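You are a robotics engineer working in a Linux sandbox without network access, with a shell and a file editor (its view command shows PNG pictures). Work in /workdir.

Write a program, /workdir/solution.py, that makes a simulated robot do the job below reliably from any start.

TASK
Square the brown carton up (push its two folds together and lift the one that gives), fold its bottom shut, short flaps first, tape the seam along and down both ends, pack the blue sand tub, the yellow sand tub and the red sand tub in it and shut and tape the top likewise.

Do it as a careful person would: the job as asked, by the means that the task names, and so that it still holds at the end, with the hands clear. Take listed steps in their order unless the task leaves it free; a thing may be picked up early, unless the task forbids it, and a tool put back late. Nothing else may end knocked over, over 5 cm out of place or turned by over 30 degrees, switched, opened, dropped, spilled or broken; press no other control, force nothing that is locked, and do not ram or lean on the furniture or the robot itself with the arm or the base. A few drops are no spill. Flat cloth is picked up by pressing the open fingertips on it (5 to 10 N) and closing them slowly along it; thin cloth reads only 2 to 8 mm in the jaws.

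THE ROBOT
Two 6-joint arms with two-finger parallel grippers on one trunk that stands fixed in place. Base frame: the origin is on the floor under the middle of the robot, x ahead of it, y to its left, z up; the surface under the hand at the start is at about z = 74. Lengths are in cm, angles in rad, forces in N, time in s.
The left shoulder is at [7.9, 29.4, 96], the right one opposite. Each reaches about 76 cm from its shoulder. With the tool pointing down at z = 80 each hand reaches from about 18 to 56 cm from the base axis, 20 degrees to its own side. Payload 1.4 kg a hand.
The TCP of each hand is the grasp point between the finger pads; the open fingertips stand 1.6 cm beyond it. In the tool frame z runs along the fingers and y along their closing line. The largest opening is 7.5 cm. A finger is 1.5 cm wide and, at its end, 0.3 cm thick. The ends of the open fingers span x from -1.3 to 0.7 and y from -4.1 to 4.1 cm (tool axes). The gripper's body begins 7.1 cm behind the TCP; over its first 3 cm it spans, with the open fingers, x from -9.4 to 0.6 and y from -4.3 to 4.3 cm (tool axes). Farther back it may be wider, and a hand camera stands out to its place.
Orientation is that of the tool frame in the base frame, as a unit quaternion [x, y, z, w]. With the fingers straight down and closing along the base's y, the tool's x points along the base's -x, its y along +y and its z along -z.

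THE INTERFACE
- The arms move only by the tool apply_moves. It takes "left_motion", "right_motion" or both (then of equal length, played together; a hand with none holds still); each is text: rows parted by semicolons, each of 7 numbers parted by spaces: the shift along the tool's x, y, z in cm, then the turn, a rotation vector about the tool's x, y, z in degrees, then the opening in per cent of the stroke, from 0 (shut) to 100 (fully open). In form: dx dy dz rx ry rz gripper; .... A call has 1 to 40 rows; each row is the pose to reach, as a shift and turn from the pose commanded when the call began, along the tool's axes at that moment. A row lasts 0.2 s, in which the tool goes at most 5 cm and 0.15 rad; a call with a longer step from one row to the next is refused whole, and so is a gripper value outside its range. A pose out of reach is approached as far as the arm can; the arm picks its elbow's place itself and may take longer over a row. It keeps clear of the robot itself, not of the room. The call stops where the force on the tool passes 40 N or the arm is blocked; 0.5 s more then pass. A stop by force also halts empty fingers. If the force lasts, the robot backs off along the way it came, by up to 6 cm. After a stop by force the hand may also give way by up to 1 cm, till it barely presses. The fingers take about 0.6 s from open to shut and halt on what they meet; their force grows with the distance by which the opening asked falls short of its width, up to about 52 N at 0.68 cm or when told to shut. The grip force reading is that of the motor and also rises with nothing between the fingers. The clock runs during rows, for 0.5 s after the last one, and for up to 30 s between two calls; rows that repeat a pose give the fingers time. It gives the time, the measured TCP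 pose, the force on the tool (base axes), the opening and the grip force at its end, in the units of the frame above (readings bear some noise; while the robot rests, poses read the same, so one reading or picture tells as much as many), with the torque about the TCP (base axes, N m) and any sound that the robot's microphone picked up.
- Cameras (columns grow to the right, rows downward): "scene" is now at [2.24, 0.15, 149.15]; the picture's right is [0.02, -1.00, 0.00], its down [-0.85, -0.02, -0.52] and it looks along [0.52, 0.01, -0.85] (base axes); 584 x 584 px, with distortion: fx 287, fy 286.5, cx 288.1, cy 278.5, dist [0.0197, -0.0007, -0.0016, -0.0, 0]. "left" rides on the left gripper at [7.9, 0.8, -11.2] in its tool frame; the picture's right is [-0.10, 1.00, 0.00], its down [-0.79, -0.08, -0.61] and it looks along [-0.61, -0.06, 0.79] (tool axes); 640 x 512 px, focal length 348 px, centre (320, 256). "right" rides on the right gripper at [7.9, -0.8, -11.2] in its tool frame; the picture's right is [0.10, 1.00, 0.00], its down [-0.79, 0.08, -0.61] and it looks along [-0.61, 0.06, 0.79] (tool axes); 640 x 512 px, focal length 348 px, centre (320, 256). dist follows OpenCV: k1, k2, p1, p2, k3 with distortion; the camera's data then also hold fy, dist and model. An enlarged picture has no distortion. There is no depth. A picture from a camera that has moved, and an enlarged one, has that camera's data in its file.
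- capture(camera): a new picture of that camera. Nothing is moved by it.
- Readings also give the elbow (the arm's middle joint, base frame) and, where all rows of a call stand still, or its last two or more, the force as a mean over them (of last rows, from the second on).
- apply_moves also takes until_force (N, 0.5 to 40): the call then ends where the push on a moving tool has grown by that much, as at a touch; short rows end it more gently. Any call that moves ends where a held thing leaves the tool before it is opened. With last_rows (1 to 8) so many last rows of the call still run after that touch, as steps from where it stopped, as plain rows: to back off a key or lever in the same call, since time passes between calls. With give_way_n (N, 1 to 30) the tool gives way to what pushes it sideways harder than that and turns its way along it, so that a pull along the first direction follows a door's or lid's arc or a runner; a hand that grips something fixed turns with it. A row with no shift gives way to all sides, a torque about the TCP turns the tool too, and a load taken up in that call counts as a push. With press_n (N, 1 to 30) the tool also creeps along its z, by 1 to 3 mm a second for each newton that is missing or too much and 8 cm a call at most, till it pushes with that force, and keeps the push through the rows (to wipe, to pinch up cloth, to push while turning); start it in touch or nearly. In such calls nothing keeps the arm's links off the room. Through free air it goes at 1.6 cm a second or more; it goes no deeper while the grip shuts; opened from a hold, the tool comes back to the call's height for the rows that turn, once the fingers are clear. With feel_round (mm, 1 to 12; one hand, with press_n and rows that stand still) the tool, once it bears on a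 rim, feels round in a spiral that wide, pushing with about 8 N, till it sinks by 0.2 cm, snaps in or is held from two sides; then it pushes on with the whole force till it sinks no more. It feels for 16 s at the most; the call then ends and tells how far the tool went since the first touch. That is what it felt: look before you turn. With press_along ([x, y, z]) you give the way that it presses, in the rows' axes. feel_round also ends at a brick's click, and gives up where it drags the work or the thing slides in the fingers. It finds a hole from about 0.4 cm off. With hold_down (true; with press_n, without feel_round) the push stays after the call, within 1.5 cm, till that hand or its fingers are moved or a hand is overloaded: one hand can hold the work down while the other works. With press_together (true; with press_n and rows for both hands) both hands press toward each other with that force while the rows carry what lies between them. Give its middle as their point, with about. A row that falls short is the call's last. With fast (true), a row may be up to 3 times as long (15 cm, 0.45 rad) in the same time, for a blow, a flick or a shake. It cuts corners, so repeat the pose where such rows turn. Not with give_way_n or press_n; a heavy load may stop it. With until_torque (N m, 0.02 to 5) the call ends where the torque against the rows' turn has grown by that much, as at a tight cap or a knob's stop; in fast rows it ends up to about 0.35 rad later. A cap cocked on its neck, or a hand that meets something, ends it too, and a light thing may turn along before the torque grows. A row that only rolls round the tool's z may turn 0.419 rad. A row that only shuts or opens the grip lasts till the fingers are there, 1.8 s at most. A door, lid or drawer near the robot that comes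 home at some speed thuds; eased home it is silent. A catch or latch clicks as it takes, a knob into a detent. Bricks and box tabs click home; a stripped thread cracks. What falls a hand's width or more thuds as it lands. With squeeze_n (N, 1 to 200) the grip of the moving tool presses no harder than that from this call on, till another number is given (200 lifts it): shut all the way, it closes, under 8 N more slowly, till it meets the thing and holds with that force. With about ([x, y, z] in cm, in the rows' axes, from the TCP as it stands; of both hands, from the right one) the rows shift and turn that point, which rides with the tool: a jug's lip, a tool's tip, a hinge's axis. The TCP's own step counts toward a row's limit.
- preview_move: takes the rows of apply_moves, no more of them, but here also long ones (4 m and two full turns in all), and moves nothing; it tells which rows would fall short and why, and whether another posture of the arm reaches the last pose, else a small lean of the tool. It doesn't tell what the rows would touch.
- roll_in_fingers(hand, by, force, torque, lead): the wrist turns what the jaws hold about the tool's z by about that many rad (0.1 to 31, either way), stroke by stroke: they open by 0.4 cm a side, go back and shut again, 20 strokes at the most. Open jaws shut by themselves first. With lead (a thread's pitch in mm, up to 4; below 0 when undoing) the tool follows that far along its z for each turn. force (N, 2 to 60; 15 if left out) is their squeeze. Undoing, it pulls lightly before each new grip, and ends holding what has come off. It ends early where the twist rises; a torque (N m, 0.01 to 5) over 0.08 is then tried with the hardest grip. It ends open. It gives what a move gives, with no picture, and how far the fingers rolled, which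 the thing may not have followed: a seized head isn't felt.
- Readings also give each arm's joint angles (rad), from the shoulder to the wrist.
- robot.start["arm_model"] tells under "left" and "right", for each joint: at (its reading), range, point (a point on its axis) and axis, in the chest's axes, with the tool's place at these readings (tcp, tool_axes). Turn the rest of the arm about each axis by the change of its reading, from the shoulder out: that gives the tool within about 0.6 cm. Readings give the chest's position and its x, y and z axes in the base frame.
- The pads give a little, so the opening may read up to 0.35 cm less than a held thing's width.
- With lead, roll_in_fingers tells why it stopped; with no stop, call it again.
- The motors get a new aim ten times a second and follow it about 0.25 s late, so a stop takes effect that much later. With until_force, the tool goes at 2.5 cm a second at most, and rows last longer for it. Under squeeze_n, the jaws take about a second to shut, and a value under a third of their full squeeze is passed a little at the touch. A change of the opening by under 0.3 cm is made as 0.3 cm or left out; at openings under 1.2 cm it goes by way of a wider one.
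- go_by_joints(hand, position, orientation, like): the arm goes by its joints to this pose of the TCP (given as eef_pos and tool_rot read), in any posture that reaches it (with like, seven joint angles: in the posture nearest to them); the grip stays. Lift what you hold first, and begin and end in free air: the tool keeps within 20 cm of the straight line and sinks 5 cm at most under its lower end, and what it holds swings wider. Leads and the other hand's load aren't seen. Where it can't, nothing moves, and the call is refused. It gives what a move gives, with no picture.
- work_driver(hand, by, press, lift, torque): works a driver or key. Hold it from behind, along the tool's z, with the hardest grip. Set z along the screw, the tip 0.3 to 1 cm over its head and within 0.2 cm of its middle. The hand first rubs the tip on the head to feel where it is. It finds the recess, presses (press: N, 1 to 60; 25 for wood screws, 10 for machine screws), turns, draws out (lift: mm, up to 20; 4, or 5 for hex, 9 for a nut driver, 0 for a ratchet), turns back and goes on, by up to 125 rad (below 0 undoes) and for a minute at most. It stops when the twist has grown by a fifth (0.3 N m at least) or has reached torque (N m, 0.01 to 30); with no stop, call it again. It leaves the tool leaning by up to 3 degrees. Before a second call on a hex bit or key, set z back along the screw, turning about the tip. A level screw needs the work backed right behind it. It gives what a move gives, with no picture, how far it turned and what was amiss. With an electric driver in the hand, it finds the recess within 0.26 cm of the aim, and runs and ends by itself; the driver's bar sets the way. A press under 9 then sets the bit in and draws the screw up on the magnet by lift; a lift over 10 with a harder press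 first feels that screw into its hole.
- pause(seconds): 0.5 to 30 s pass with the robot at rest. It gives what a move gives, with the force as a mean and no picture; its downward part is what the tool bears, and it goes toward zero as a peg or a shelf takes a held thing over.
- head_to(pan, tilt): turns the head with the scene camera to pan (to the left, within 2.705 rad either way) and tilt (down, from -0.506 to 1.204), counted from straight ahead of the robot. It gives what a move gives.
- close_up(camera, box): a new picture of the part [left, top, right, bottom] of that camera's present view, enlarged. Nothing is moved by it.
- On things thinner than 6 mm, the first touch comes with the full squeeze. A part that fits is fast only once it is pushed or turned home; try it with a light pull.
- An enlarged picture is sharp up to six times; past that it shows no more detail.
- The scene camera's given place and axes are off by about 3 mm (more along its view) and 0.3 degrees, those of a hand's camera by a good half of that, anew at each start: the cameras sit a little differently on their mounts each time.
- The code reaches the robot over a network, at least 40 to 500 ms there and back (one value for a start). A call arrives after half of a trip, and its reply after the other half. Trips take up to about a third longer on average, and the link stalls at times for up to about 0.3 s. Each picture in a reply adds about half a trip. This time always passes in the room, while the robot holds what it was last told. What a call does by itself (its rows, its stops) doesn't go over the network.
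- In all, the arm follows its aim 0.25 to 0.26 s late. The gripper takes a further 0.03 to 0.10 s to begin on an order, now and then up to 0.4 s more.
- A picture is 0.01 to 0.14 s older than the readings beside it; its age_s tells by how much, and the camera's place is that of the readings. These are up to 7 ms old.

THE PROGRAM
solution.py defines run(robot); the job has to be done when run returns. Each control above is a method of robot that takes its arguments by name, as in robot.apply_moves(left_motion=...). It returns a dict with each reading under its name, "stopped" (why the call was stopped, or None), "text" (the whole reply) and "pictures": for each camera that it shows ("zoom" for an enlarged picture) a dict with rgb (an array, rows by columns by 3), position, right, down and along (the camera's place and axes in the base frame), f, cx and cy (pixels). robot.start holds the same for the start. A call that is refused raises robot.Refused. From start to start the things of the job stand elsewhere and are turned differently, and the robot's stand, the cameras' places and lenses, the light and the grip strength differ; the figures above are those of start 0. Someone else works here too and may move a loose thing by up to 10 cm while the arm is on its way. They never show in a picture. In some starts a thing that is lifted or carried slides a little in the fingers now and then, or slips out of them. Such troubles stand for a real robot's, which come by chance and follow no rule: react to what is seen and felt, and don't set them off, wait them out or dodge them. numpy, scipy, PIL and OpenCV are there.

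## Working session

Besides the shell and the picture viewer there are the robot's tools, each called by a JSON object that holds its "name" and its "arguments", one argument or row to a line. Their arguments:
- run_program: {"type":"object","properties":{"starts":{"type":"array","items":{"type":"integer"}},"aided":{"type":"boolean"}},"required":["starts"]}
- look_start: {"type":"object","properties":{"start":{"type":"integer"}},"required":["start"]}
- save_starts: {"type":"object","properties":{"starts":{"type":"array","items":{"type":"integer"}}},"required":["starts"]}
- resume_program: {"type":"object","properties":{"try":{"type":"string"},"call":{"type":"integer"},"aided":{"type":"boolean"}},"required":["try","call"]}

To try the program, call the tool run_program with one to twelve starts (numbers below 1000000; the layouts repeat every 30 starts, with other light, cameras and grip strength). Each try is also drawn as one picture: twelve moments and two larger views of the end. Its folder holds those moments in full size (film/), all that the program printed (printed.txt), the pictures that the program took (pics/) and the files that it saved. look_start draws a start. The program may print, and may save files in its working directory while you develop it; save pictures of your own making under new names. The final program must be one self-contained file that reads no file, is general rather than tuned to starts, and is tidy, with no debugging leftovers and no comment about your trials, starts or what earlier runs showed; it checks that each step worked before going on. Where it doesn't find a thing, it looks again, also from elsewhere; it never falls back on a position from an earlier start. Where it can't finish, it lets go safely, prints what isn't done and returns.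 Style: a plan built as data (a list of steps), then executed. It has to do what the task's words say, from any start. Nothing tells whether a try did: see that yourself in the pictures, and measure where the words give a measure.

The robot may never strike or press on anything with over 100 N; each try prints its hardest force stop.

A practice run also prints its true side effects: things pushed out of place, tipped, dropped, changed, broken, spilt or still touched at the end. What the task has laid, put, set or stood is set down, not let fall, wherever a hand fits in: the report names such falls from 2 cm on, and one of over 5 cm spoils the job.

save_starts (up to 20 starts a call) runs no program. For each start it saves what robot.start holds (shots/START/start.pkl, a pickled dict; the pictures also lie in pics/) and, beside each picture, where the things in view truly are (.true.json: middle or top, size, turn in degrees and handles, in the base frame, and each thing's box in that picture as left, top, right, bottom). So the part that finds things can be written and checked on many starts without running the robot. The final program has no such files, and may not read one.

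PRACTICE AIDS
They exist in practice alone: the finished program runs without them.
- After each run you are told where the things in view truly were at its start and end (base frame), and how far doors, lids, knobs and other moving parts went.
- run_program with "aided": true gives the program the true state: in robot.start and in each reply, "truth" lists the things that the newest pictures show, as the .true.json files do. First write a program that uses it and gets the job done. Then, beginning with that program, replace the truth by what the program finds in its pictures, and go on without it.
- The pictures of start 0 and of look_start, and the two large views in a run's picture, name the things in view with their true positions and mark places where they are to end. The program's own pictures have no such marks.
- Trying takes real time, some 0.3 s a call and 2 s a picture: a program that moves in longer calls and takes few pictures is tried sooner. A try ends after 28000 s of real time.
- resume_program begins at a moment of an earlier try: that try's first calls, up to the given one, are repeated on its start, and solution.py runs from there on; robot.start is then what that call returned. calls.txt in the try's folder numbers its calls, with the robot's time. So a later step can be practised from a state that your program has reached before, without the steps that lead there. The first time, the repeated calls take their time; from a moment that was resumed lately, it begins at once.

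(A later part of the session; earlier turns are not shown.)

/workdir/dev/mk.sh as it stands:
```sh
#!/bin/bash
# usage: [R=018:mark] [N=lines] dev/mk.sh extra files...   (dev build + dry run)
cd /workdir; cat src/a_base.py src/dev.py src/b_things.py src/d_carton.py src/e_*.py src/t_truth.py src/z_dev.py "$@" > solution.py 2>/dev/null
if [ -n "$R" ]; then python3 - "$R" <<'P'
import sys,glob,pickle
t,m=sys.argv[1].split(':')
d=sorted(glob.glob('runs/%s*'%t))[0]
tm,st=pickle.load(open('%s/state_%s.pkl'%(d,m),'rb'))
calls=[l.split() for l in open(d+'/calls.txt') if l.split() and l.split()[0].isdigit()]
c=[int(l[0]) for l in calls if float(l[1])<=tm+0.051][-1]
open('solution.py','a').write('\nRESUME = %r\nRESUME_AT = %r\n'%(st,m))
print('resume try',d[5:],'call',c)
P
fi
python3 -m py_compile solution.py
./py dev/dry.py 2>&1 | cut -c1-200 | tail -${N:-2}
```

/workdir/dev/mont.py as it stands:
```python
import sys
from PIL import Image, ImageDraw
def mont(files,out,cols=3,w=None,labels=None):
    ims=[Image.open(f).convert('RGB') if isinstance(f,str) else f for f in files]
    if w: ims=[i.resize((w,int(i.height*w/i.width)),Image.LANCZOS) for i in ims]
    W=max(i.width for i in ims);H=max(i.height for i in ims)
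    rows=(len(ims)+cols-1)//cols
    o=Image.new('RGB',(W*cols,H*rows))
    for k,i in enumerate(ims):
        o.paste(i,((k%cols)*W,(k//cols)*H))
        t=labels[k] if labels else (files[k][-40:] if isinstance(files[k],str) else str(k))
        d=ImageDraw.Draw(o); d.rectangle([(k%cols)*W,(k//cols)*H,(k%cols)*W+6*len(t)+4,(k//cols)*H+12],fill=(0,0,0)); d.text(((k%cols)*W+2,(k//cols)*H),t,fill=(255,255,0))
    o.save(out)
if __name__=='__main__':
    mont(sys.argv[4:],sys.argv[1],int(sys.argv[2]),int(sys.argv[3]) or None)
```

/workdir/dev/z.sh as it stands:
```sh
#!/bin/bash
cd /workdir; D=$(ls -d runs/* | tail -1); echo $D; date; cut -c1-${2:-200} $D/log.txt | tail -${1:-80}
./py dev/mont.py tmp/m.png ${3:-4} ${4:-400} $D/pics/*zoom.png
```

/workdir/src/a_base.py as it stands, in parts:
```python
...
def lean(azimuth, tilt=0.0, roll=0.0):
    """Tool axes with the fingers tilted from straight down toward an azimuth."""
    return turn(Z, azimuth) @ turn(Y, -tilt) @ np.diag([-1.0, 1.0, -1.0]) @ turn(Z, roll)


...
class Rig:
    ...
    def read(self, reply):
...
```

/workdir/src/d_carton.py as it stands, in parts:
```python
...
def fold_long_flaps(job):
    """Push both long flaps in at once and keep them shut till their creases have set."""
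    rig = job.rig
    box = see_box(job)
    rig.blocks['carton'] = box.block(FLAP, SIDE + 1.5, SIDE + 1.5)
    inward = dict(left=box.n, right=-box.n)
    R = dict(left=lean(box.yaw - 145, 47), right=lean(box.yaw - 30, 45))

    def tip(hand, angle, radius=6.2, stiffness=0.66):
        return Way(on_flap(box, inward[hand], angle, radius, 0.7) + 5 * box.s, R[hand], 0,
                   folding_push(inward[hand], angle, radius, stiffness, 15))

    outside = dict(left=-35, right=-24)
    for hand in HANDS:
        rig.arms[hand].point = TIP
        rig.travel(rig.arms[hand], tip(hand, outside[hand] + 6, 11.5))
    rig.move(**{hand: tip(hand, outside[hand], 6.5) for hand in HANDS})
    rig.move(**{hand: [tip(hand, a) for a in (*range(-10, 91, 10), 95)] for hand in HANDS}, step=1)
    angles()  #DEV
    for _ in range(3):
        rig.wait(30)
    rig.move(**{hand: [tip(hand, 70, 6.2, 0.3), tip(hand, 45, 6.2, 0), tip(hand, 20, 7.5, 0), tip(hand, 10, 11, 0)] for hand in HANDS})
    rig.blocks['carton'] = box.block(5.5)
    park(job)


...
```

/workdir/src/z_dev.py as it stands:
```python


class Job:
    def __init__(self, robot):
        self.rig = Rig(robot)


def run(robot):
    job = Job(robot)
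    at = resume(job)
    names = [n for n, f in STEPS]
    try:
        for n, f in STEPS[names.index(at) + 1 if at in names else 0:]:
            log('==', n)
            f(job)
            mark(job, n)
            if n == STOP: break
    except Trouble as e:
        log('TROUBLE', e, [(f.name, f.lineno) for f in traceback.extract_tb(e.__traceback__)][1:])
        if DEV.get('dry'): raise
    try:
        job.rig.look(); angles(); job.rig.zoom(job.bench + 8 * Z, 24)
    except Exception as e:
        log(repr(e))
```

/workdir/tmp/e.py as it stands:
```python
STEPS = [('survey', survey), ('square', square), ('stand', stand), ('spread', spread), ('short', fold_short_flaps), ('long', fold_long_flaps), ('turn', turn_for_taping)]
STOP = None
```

```bash
cd /workdir && python3 - <<'E'
s=open('src/d_carton.py').read()
s=s.replace("R = dict(left=lean(box.yaw - 145, 47), right=lean(box.yaw - 30, 45))","R = dict(left=lean(box.yaw - 155, 52, -30), right=lean(box.yaw - 30, 49, -60))")
open('src/d_carton.py','w').write(s)
E
N=100 dev/mk.sh tmp/e.py | grep -v '^t[0-9]' | tail -8
```

```text
   margin 0.22
== long
   arms gap 0.0
   arms gap -0.0
   margin 0.30
== turn
   margin 0.18
DRY OK arms gap -0.0 time 315 cpu 3.3
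```

{"name": "run_program", "arguments": {
  "starts": [28],
  "aided": true
}}

```text
start 28: the program ran to its end; ended at 70 s after 23 calls; force stops 0; side effects: none; picture: runs/037_start28/film.png
truly, at the start (base frame, cm): brown carton middle [51.5, -16.0, 74.2], turned -90.0 degrees; blue sand tub middle [49.5, 13.7, 76.5], turned -109.0 degrees; brown carton inside top [47.0, -16.0, 81.8], turned -90.0 degrees; yellow sand tub middle [52.3, 4.3, 76.5], turned -71.0 degrees; red sand tub middle [58.5, 12.0, 76.5], turned -102.0 degrees; brown carton left bottom flap middle [43.0, -12.5, 74.8], turned to 0.0 degrees (shut 90.0, open 0.0); brown carton front bottom flap middle [42.6, -16.0, 74.2], turned to 0.0 degrees (shut 90.0, open 0.0); brown carton back bottom flap middle [42.6, -31.0, 75.1], turned to 0.0 degrees (shut 90.0, open 0.0); brown carton left wall middle [51.5, -12.5, 74.8], turned to 2.0 degrees (shut 90.0, open 0.0); brown carton back wall middle [51.5, -31.0, 75.1], turned to 178.0 degrees (shut 90.0, open 0.0); brown carton left top flap middle [60.0, -12.5, 74.8], turned to 0.0 degrees (shut 90.0, open 0.0); brown carton front top flap middle [60.4, -16.0, 74.2], turned to 0.0 degrees (shut 90.0, open 0.0); folded yellow t-shirt middle [51.8, 35.8, 77.1], turned -89.0 degrees; folded yellow t-shirt middle [52.9, 35.1, 75.0], turned -91.0 degrees; brown carton back top flap middle [60.4, -31.0, 75.1], turned to 0.0 degrees (shut 90.0, open 0.0); order tray middle [53.5, 9.0, 74.6], turned -90.0 degrees
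truly, at the end (base frame, cm): brown carton middle [52.7, -13.2, 74.2], turned -94.0 degrees; blue sand tub middle [49.5, 13.7, 76.5], turned -109.0 degrees; brown carton inside top [48.3, -12.8, 81.9], turned -94.0 degrees; yellow sand tub middle [52.3, 4.3, 76.5], turned -71.0 degrees; red sand tub middle [58.5, 12.0, 76.5], turned -102.0 degrees; folded yellow t-shirt middle [51.8, 35.8, 77.1], turned -89.0 degrees; brown carton right bottom flap middle [42.8, -31.0, 74.4], turned to -0.0 degrees (shut 90.0, open 0.0); brown carton back bottom flap middle [42.7, -27.4, 75.1], turned to 0.0 degrees (shut 90.0, open 0.0); folded yellow t-shirt middle [52.9, 35.1, 75.0], turned -91.0 degrees; brown carton right wall middle [51.3, -31.6, 74.4], turned to 2.0 degrees (shut 90.0, open 0.0); red tape gun middle [56.0, -53.9, 76.9], turned 5.0 degrees; brown carton back wall middle [51.6, -28.1, 75.1], turned to 178.0 degrees (shut 90.0, open 0.0)
truly, parts that move: brown carton left bottom flap turns from 90 (shut) to 0 (open) degrees: 0 at the start, 0 to 0.1 on the way, 0.1 at the end; brown carton front bottom flap turns from 90 (shut) to 0 (open) degrees: 0 at the start, -0.1 to 0 on the way, -0 at the end; brown carton back bottom flap turns from 90 (shut) to 0 (open) degrees: 0 at the start, 0 to 0 on the way, 0 at the end; brown carton left wall turns from 90 (shut) to 0 (open) degrees: 2 at the start, 2 to 2 on the way, 2 at the end; brown carton back wall turns from 90 (shut) to 0 (open) degrees: 178 at the start, 178 to 178 on the way, 178 at the end; brown carton left top flap turns from 90 (shut) to 0 (open) degrees: 0 at the start, 0 to 0 on the way, 0 at the end; brown carton front top flap turns from 90 (shut) to 0 (open) degrees: 0 at the start, 0 to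 0 on the way, 0 at the end; brown carton back top flap turns from 90 (shut) to 0 (open) degrees: 0 at the start, 0 to 0 on the way, 0 at the end
```

```bash
cd /workdir && dev/z.sh 120 170 3 500
```

```text
runs/037_start28
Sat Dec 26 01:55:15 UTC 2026
== survey
t3 l (22.0 42.0 97.0) e(0.0 -0.0 0.0) w7.5 
t9 r (20.0 -50.0 97.0) e(0.0 0.0 -0.1) w7.5 
MARK survey 10.6
== square
CARTON (51.5 -23.5 74.6) yaw 90 w (1.0 -0.0 -0.0) 2.0
   ANG Bbf=0 Bw=178 [51.5, -16.0, 74.2] -90.0 0
t20 l (37.0 -17.5 80.0) e(0.1 0.0 0.1) w0.0 
t25 r (48.5 -43.2 80.0) e(0.1 -0.1 0.0) w7.5 
t27 l (37.0 -17.5 73.5) e(0.1 -0.3 1.0) w0.0 r (48.5 -43.2 73.7) e(0.2 -0.3 0.9) w7.5 
t28 l (37.0 -17.5 75.2) e(0.0 0.2 -0.4) w0.0 
t30 l (39.8 -17.5 75.1) e(-0.1 -0.2 0.2) w0.0 
t32 l (39.8 -17.5 74.8) e(-0.8 -0.3 -0.7) F(0.0 0.0 -10.0) w0.0 
t34 r (48.5 -41.5 74.3) e(-0.7 1.9 0.2) F(0.0 4.0 0.0) w7.5 
t42 r (48.5 -17.1 83.7) e(0.1 0.1 0.4) w7.5 
   ANG Bbf=0 Btf=0 Bw=178 fbf=-0 ftf=0 lbf=0 ltf=0 lw=2 [52.6, -13.2, 74.2] -94.0 0
t50 r (48.5 -31.6 87.2) e(-0.0 0.1 0.0) w7.5 
t53 l (34.8 -17.5 80.5) e(0.1 -0.5 0.2) w0.0 r (48.5 -35.6 91.2) e(-0.0 0.1 0.1) w7.5 
t62 l (31.3 37.7 104.3) e(0.1 -0.0 0.1) w0.0 
t65 l (22.0 42.0 97.0) e(-0.0 -0.0 0.0) w0.0 
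t69 r (20.0 -50.0 97.0) e(0.2 0.0 -0.1) w7.5 
MARK square 68.7
== stand
CARTON (52.1 -20.7 74.6) yaw 85 w (1.0 -0.1 -0.0) 2.0
   ANG Bbf=0 Bw=178 [52.7, -13.2, 74.2] -94.0 0
UNREACHABLE travel right [ 35.1 -19.3  85.3] [ 0.5   0.09  3.05 -1.03  2.05  1.95] -0.028
TROUBLE the right hand cannot reach its place [('stand', 592), ('travel', 374)]
   ANG Bbf=0 Bw=178 [52.7, -13.2, 74.2] -94.0 0
```

```bash
cd /workdir && ls && cat src/a_base.py
```

```text
__pycache__
dev
pics
py
runs
shots
solution.py
src
start0
tmp
"""Erect a flat carton, tape its bottom, pack three sand tubs, and tape its top.

Lengths are in cm, forces in N, and angles in degrees except for joint angles.
"""
import math
from collections import namedtuple

import cv2
import numpy as np
from scipy import ndimage
from scipy.optimize import least_squares
from scipy.spatial.transform import Rotation

X, Y, Z = np.eye(3)
HANDS = ('left', 'right')
TABLE = 74.0
STROKE = 7.5


class Trouble(Exception):
    """A step could not be done, or did not have its effect."""


# ---------------------------------------------------------------- geometry

def vec(*values):
    return np.array(values, float)


def norm(v):
    return float(np.linalg.norm(v))


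def unit(v):
    return np.asarray(v, float) / norm(v)


def cos(deg):
    return math.cos(math.radians(deg))


def sin(deg):
    return math.sin(math.radians(deg))


def toward(deg):
    return vec(cos(deg), sin(deg), 0)


def heading(v):
    return math.degrees(math.atan2(v[1], v[0]))


def wrap(deg, period=360):
    return (deg + period / 2) % period - period / 2


def level(p, z):
    return vec(p[0], p[1], z)


def turn(axis, deg):
    return Rotation.from_rotvec(unit(axis) * math.radians(deg)).as_matrix()


def rotvec(R):
    return Rotation.from_matrix(R).as_rotvec()


def blend(R0, R1, t):
    return R0 @ Rotation.from_rotvec(t * rotvec(R0.T @ R1)).as_matrix()


def frame(z, y):
    """Tool axes with the fingers along z, closing as nearly as can be along y."""
    z = unit(z)
    y = unit(y - z * np.dot(y, z))
    return np.column_stack([np.cross(y, z), y, z])


def lean(azimuth, tilt=0.0, roll=0.0):
    """Tool axes with the fingers tilted from straight down toward an azimuth."""
    return turn(Z, azimuth) @ turn(Y, -tilt) @ np.diag([-1.0, 1.0, -1.0]) @ turn(Z, roll)


class Block(namedtuple('Block', 'centre yaw half')):
    """An upright box that the arms keep clear of when they travel."""

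    def gap(self, balls):
        d = np.abs((balls[:, :3] - self.centre) @ turn(Z, self.yaw)) - self.half
        return np.linalg.norm(np.maximum(d, 0), axis=1) + np.minimum(d.max(1), 0) - balls[:, 3]


def ball_gap(a, b):
    return (np.linalg.norm(a[:, None, :3] - b[None, :, :3], axis=2) - a[:, None, 3] - b[None, :, 3]).min()


# ---------------------------------------------------------------- arms

TCP = vec(0, 0, 0)
TIP = vec(-0.3, 0, 1.6)
WRIST = vec(-4.4, 0, -16.6)
JOINT_STIFFNESS = vec(80, 80, 80, 10, 10, 10)
FINGER_BALLS = np.array([[-0.3, 0, 0.5, 1.1], [-1.2, 0, -2, 1.6], [-2.8, 0, -5, 2.4]])
HAND_BALLS = np.array([[x, y, -8.8, 2.6] for x in (-7.2, -4.4, -1.6) for y in (-2.6, 2.6)]
                      + [[-4.4, 0, -12.5, 3.4], [*WRIST, 3.6], [2, 0, -12.5, 1.2], [5, 0, -12.5, 1.2], [8.2, 0, -12, 1.9]])

Way = namedtuple('Way', 'p R grip force', defaults=(None, None, None, None))
Way.__doc__ = 'Where the working point goes, the tool axes, the opening (%) and the push; None keeps what it was.'
NO_PUSH = vec(0, 0, 0)


class Arm:
    """One arm: its kinematics, the error of its readings, and what it has been told."""

    def __init__(self, name, model, chest):
        self.name = name
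        self.used = [i for i, axis in enumerate(model['axis']) if norm(axis) > 0.5]
        self.q0 = np.array(model['at'])[self.used]
        self.low, self.high = np.array(model['range'])[self.used].T
        self.points = np.array(model['point'])[self.used] + chest
        self.axes = np.array([unit(model['axis'][i]) for i in self.used])
        self.skews = [np.cross(np.eye(3), axis) for axis in self.axes]
        self.p0 = np.array(model['tcp']) + chest
        self.R0 = Rotation.from_matrix(np.array(model['tool_axes']).T).as_matrix()
        self.dq, self.dp = np.zeros(6), np.zeros(3)
        self.point = TIP
        self.weight, self.weight_at, self.held = 0.0, TCP, np.zeros((0, 4))
        self.q = self.width = self.command = self.aim = self.grip = None
        self.force = NO_PUSH

    def chain(self, q):
        """The tool's pose, and each joint's point and axis, as the robot reckons them."""
        R, shift, points, axes = np.eye(3), np.zeros(3), [], []
        for K, axis, p, d in zip(self.skews, self.axes, self.points, q - self.q0):
            points.append(R @ p + shift)
            axes.append(R @ axis)
            step = np.eye(3) + math.sin(d) * K + (1 - math.cos(d)) * K @ K
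            shift = shift + R @ (p - step @ p)
            R = R @ step
        return R @ self.p0 + shift, R @ self.R0, np.array(points), np.array(axes)

    def fk(self, q):
        p, R = self.chain(q + self.dq)[:2]
        return p + self.dp, R

    def ik(self, p, R, q, true=True):
        """Joint angles for a TCP pose, and their margin to the limits (below 0: out of reach)."""
        dq, dp = (self.dq, self.dp) if true else (0, 0)
        for _ in range(40):
            p1, R1, points, axes = self.chain(q + dq)
            error = np.r_[(p - dp - p1) / 20, rotvec(R @ R1.T)]
            if np.abs(error).max() < 1e-4:
                break
            J = np.vstack([np.cross(axes, p1 - points).T / 20, axes.T])
            step = np.linalg.solve(J.T @ J + 1e-4 * np.eye(6), J.T @ error)
            q = np.clip(q + step * min(1, 0.4 / np.abs(step).max()), self.low, self.high)
        miss = np.abs(error).max()
        return q, (min((q - self.low).min(), (self.high - q).min()) if miss < 3e-3 else -miss)

    def solve(self, p, R):
        wrist = p + R @ WRIST - self.points[0]
        swing = self.axes[0][2] * math.atan2(wrist[1], wrist[0])
        seeds = [self.q] + [vec(swing, *rest, 1.57, roll) for roll in (0, -1.5, 1.5)
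                            for rest in ((0.5, 1.6, 0.5), (0.3, 2.2, -0.8))]
        for seed in seeds:
            q, margin = self.ik(p, R, seed)
            if margin > 0:
                break
        return q, margin

    def sag(self, q, force):
        """How far the soft joints yield while the tool carries its load and pushes with this force."""
        p, R, points, axes = self.chain(q + self.dq)
        torque = np.cross(p + R @ self.point - points, -force) + np.cross(p + R @ self.weight_at - points, -self.weight * Z)
        return (torque * axes).sum(1) / 100 / JOINT_STIFFNESS

    def balls(self, q, grip=None):
        """Spheres (x, y, z, radius) that cover the arm and what it holds."""
        p, R, points, axes = self.chain(q + self.dq)
        spread = vec(0, (self.grip if grip is None else grip) / 200 * STROKE, 0, 0)
        tool = np.vstack([FINGER_BALLS + spread, FINGER_BALLS - spread, HAND_BALLS, self.held])
        wrist, along = p + R @ WRIST, unit(points[3] - points[2])
        across = np.cross(axes[2], along)
        knee = points[2] + 6 * along + 5.5 * across * np.sign(across[2])
        parts = [np.c_[p + tool[:, :3] @ R.T, tool[:, 3]],
                 [[*(wrist + 6.3 * unit(points[4] - wrist)), 3.7], [*points[2], 6], [*(wrist + points[3]) / 2, 3.8]],
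                 np.c_[np.linspace(knee, points[3], 7), np.full(7, 3.9)],
                 np.c_[np.linspace(points[1], points[2], 7), np.full(7, 3.9)]]
        return np.vstack(parts) + np.r_[self.dp, 0]

    def at(self):
        """Where the working point is."""
        p, R = self.fk(self.q)
        return p + R @ self.point

    def goal(self):
        """Where the working point has been sent."""
        return self.aim[0] + self.aim[1] @ self.point


# ---------------------------------------------------------------- pictures

class View:
    """A picture with its camera."""

    def __init__(self, picture):
        self.rgb = np.asarray(picture['rgb'])
        self.p = np.array(picture['position'], float)
        self.R = np.array([picture['right'], picture['down'], picture['along']], float)
        self.K = np.array([[picture['f'], 0, picture['cx']], [0, picture.get('fy', picture['f']), picture['cy']], [0, 0, 1]], float)
        self.dist = np.array(picture.get('dist', np.zeros(5)), float)

    def pixel(self, points):
        c = (np.asarray(points, float) - self.p) @ self.R.T
        depth = np.maximum(c[..., 2], 0.5)
        x, y = c[..., 0] / depth, c[..., 1] / depth
        if self.dist.any():
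            k1, k2, p1, p2, k3 = self.dist
            r2 = x * x + y * y
            gain = 1 + r2 * (k1 + r2 * (k2 + r2 * k3))
            x, y = x * gain + 2 * p1 * x * y + p2 * (r2 + 2 * x * x), y * gain + p1 * (r2 + 2 * y * y) + 2 * p2 * x * y
        return np.stack([self.K[0, 0] * x + self.K[0, 2], self.K[1, 1] * y + self.K[1, 2]], -1)

    def ray(self, pixels):
        pixels = np.asarray(pixels, float)
        flat = cv2.undistortPoints(pixels.reshape(-1, 1, 2), self.K, self.dist).reshape(-1, 2)
        return (np.c_[flat, np.ones(len(flat))] @ self.R).reshape(pixels.shape[:-1] + (3,))

    def on_level(self, pixels, z):
        d = self.ray(pixels)
        return self.p + d * ((z - self.p[2]) / d[..., 2])[..., None]

    def scale(self, point):
        """Pixels per cm at a point."""
        return self.K[0, 0] / np.maximum((np.asarray(point) - self.p) @ self.R[2], 1)


# ---------------------------------------------------------------- the robot

class Rig:
    """Moves the arms in true coordinates, with pushes, and takes pictures."""

    def __init__(self, robot):
        self.robot = robot
        start = robot.start
        start = dev_start(start)  #DEV
        chest = np.array(start['chest position'], float)
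        self.arms = {hand: Arm(hand, start['arm_model'][hand], chest) for hand in HANDS}
        self.left, self.right = self.arms.values()
        self.blocks = {}
        self.scene = None
        self.sounds = ''
        self.read(start)
        for arm in self.arms.values():
            arm.grip = min(100.0, arm.width / STROKE * 100)
            self.settle(arm)

    def read(self, reply):
        dev_read(self, reply)  #DEV
        self.sounds += ''.join(line for line in reply.get('text', '').split('\n') if line.startswith('heard:'))
        for hand, arm in self.arms.items():
            if hand + '_eef_pos' in reply:
                pose = np.array(reply[hand + '_eef_pos'], float), Rotation.from_quat(reply[hand + '_tool_rot']).as_matrix()
                arm.q = arm.ik(*pose, np.array(reply[hand + '_joint angles'])[arm.used], true=False)[0]
                arm.width = reply[hand + '_width']
        return reply

    def heard(self):
        sounds, self.sounds = self.sounds, ''
        return sounds

    @staticmethod
    def settle(arm):
        """After a stop the arm is commanded to where it stands."""
        arm.command = arm.chain(arm.q)[:2]
        arm.force = NO_PUSH
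        arm.aim = arm.fk(arm.q + arm.sag(arm.q, NO_PUSH))

    def move(self, left=None, right=None, step=3.0, swing=0.11, hold=0):
        """Take one or both hands through waypoints, by so many cm and rad a row at most."""
        ways = {self.arms[hand]: [w] if isinstance(w, Way) else w for hand, w in zip(HANDS, (left, right)) if w is not None}
        last = {arm: Way(arm.goal(), arm.aim[1], arm.grip, arm.force) for arm in ways}
        rows = {arm: [] for arm in ways}
        for k in range(max(map(len, ways.values()))):
            ahead = {arm: Way(*(old if new is None else new for old, new in zip(last[arm], w[min(k, len(w) - 1)])))
                     for arm, w in ways.items()}
            count = max(self.row_count(arm, last[arm], ahead[arm], step, swing) for arm in ways)
            for arm in ways:
                a, b = last[arm], ahead[arm]
                rows[arm] += [Way(a.p + (b.p - a.p) * t, blend(a.R, b.R, t), b.grip, a.force + (b.force - a.force) * t)
                              for t in np.arange(1, count + 1) / count]
            last = ahead
        self.play({arm: self.commands(arm, r + r[-1:] * hold) for arm, r in rows.items()})

    @staticmethod
    def row_count(arm, a, b, step, swing):
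        push = norm(b.force - a.force)
        shift = max(norm(b.p - a.p) / step, norm(b.p - a.p - (b.R - a.R) @ arm.point) / 3.5)
        return max(1, math.ceil(max(shift + push / 2, norm(rotvec(a.R.T @ b.R)) / swing + push / 4) - 1e-6))

    @staticmethod
    def commands(arm, rows):
        """Each row with the pose that has to be commanded for it."""
        q, out = arm.q, []
        for row in rows:
            q, margin = arm.ik(row.p - row.R @ arm.point, row.R, q)
            if margin < -0.02:
                log('UNREACHABLE', arm.name, np.round(row.p, 1), np.round(q, 2), round(margin, 3))  #DEV
                raise Trouble('the %s hand cannot reach its place' % arm.name)
            dev_row(arm, q, margin)  #DEV
            out.append((row, arm.chain(np.clip(q - arm.sag(q, row.force), arm.low + 0.01, arm.high - 0.01))[:2]))
        return out

    def play(self, plans):
        for first in range(0, len(next(iter(plans.values()))), 40):
            part = {arm: plan[first:first + 40] for arm, plan in plans.items()}
            motion = {}
            for arm, plan in part.items():
                p0, R0 = arm.command
                motion[arm.name + '_motion'] = ';'.join(
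                    ' '.join('%.3f' % v for v in (*(R0.T @ (p - p0)), *np.degrees(rotvec(R0.T @ R)), row.grip))
                    for row, (p, R) in plan)
            try:
                reply = self.read(self.robot.apply_moves(**motion))
            except self.robot.Refused as refusal:
                raise Trouble('a move was refused: %s' % refusal) from None
            for arm, plan in part.items():
                row, arm.command = plan[-1]
                arm.aim, arm.grip, arm.force = (row.p - row.R @ arm.point, row.R), row.grip, row.force
            dev_moved(self, part, reply)  #DEV
            if reply['stopped'] or 'out of reach' in reply['text']:
                for arm in part:
                    self.settle(arm)
                raise Trouble('a move was stopped: %s' % (reply['stopped'] or 'out of reach'))

    def clearance(self, arm, q, other, grip=None):
        balls = arm.balls(q, grip)
        return min([ball_gap(balls, other) - 1] + [block.gap(balls).min() for block in self.blocks.values()])

    def route(self, arm, end, grip):
        """Joint waypoints from where the arm is to the end, clear of the blocks and of the other arm."""
        start = arm.ik(*arm.aim, arm.q)[0]
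        other = next(a.balls(a.q) for a in self.arms.values() if a is not arm)
        ends = [(arm.fk(q)[0], self.clearance(arm, q, other, grip)) for q in (start, end)]

        def steps(corners):
            return [q for a, b in zip(corners, corners[1:])
                    for q in np.linspace(a, b, 2 + int(np.abs((b - a) * (3, 3, 2.5, 1.5, 1.2, 1)).max() / 0.16))[1:]]

        def is_clear(q):
            p = arm.fk(q)[0]
            need = min([3.5] + [gap - 0.4 + 0.3 * max(0, norm(p - at) - 2) for at, gap in ends])
            return self.clearance(arm, q, other, grip) > need

        chance = np.random.default_rng(0)
        options = [[start, end]]
        for spread in (0.15, 0.3, 0.5, 0.8):
            for _ in range(150):
                bend = chance.normal(0, spread, 6) * (0.5, 1, 1, 1, 0.5, 0.2) + chance.normal(0, spread / 4, (2, 6))
                via = start + np.outer((chance.uniform(0, 0.4), chance.uniform(0.6, 1)), end - start) + bend
                options.append([start, *np.clip(via, arm.low + 0.1, arm.high - 0.1), end])
        for corners in sorted(options, key=lambda c: np.linalg.norm(np.diff(c, axis=0), axis=1).sum()):
            path = steps(corners)
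            if all(is_clear(q) for q in path[2::5]) and all(is_clear(q) for q in path):
                return path
        raise Trouble('there is no free way for the %s hand' % arm.name)

    def travel(self, arm, way):
        """Take one hand through free air to a waypoint."""
        end, margin = arm.solve(way.p - way.R @ arm.point, way.R)
        if margin < -0.02:
            log('UNREACHABLE travel', arm.name, np.round(way.p, 1), np.round(end, 2), round(margin, 3))  #DEV
            raise Trouble('the %s hand cannot reach its place' % arm.name)
        grip = arm.grip if way.grip is None else way.grip
        poses = [arm.fk(q) for q in self.route(arm, end, grip)]
        self.move(**{arm.name: [Way(p + R @ arm.point, R, grip, NO_PUSH) for p, R in poses]}, step=4.2, swing=0.135)

    def wait(self, seconds):
        self.read(self.robot.pause(seconds=seconds))

    def look(self, camera='scene'):
        view = View(self.read(self.robot.capture(camera=camera))['pictures'][camera])
        if camera == 'scene':
            self.scene = view
        return view

    def face(self, pan, tilt):
        self.read(self.robot.head_to(pan=pan, tilt=tilt))
        return self.look()

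    def zoom(self, point, radius):
        """An enlarged picture of the scene within so many cm of a point."""
        height, width = self.scene.rgb.shape[:2]
        half = min(radius * self.scene.scale(point), min(height, width) / 2 - 1)
        u, v = np.clip(self.scene.pixel(point), half, (width - half, height - half))
        reply = self.robot.close_up(camera='scene', box=[int(u - half), int(v - half), int(u + half), int(v + half)])
        return View(self.read(reply)['pictures']['zoom'])
```

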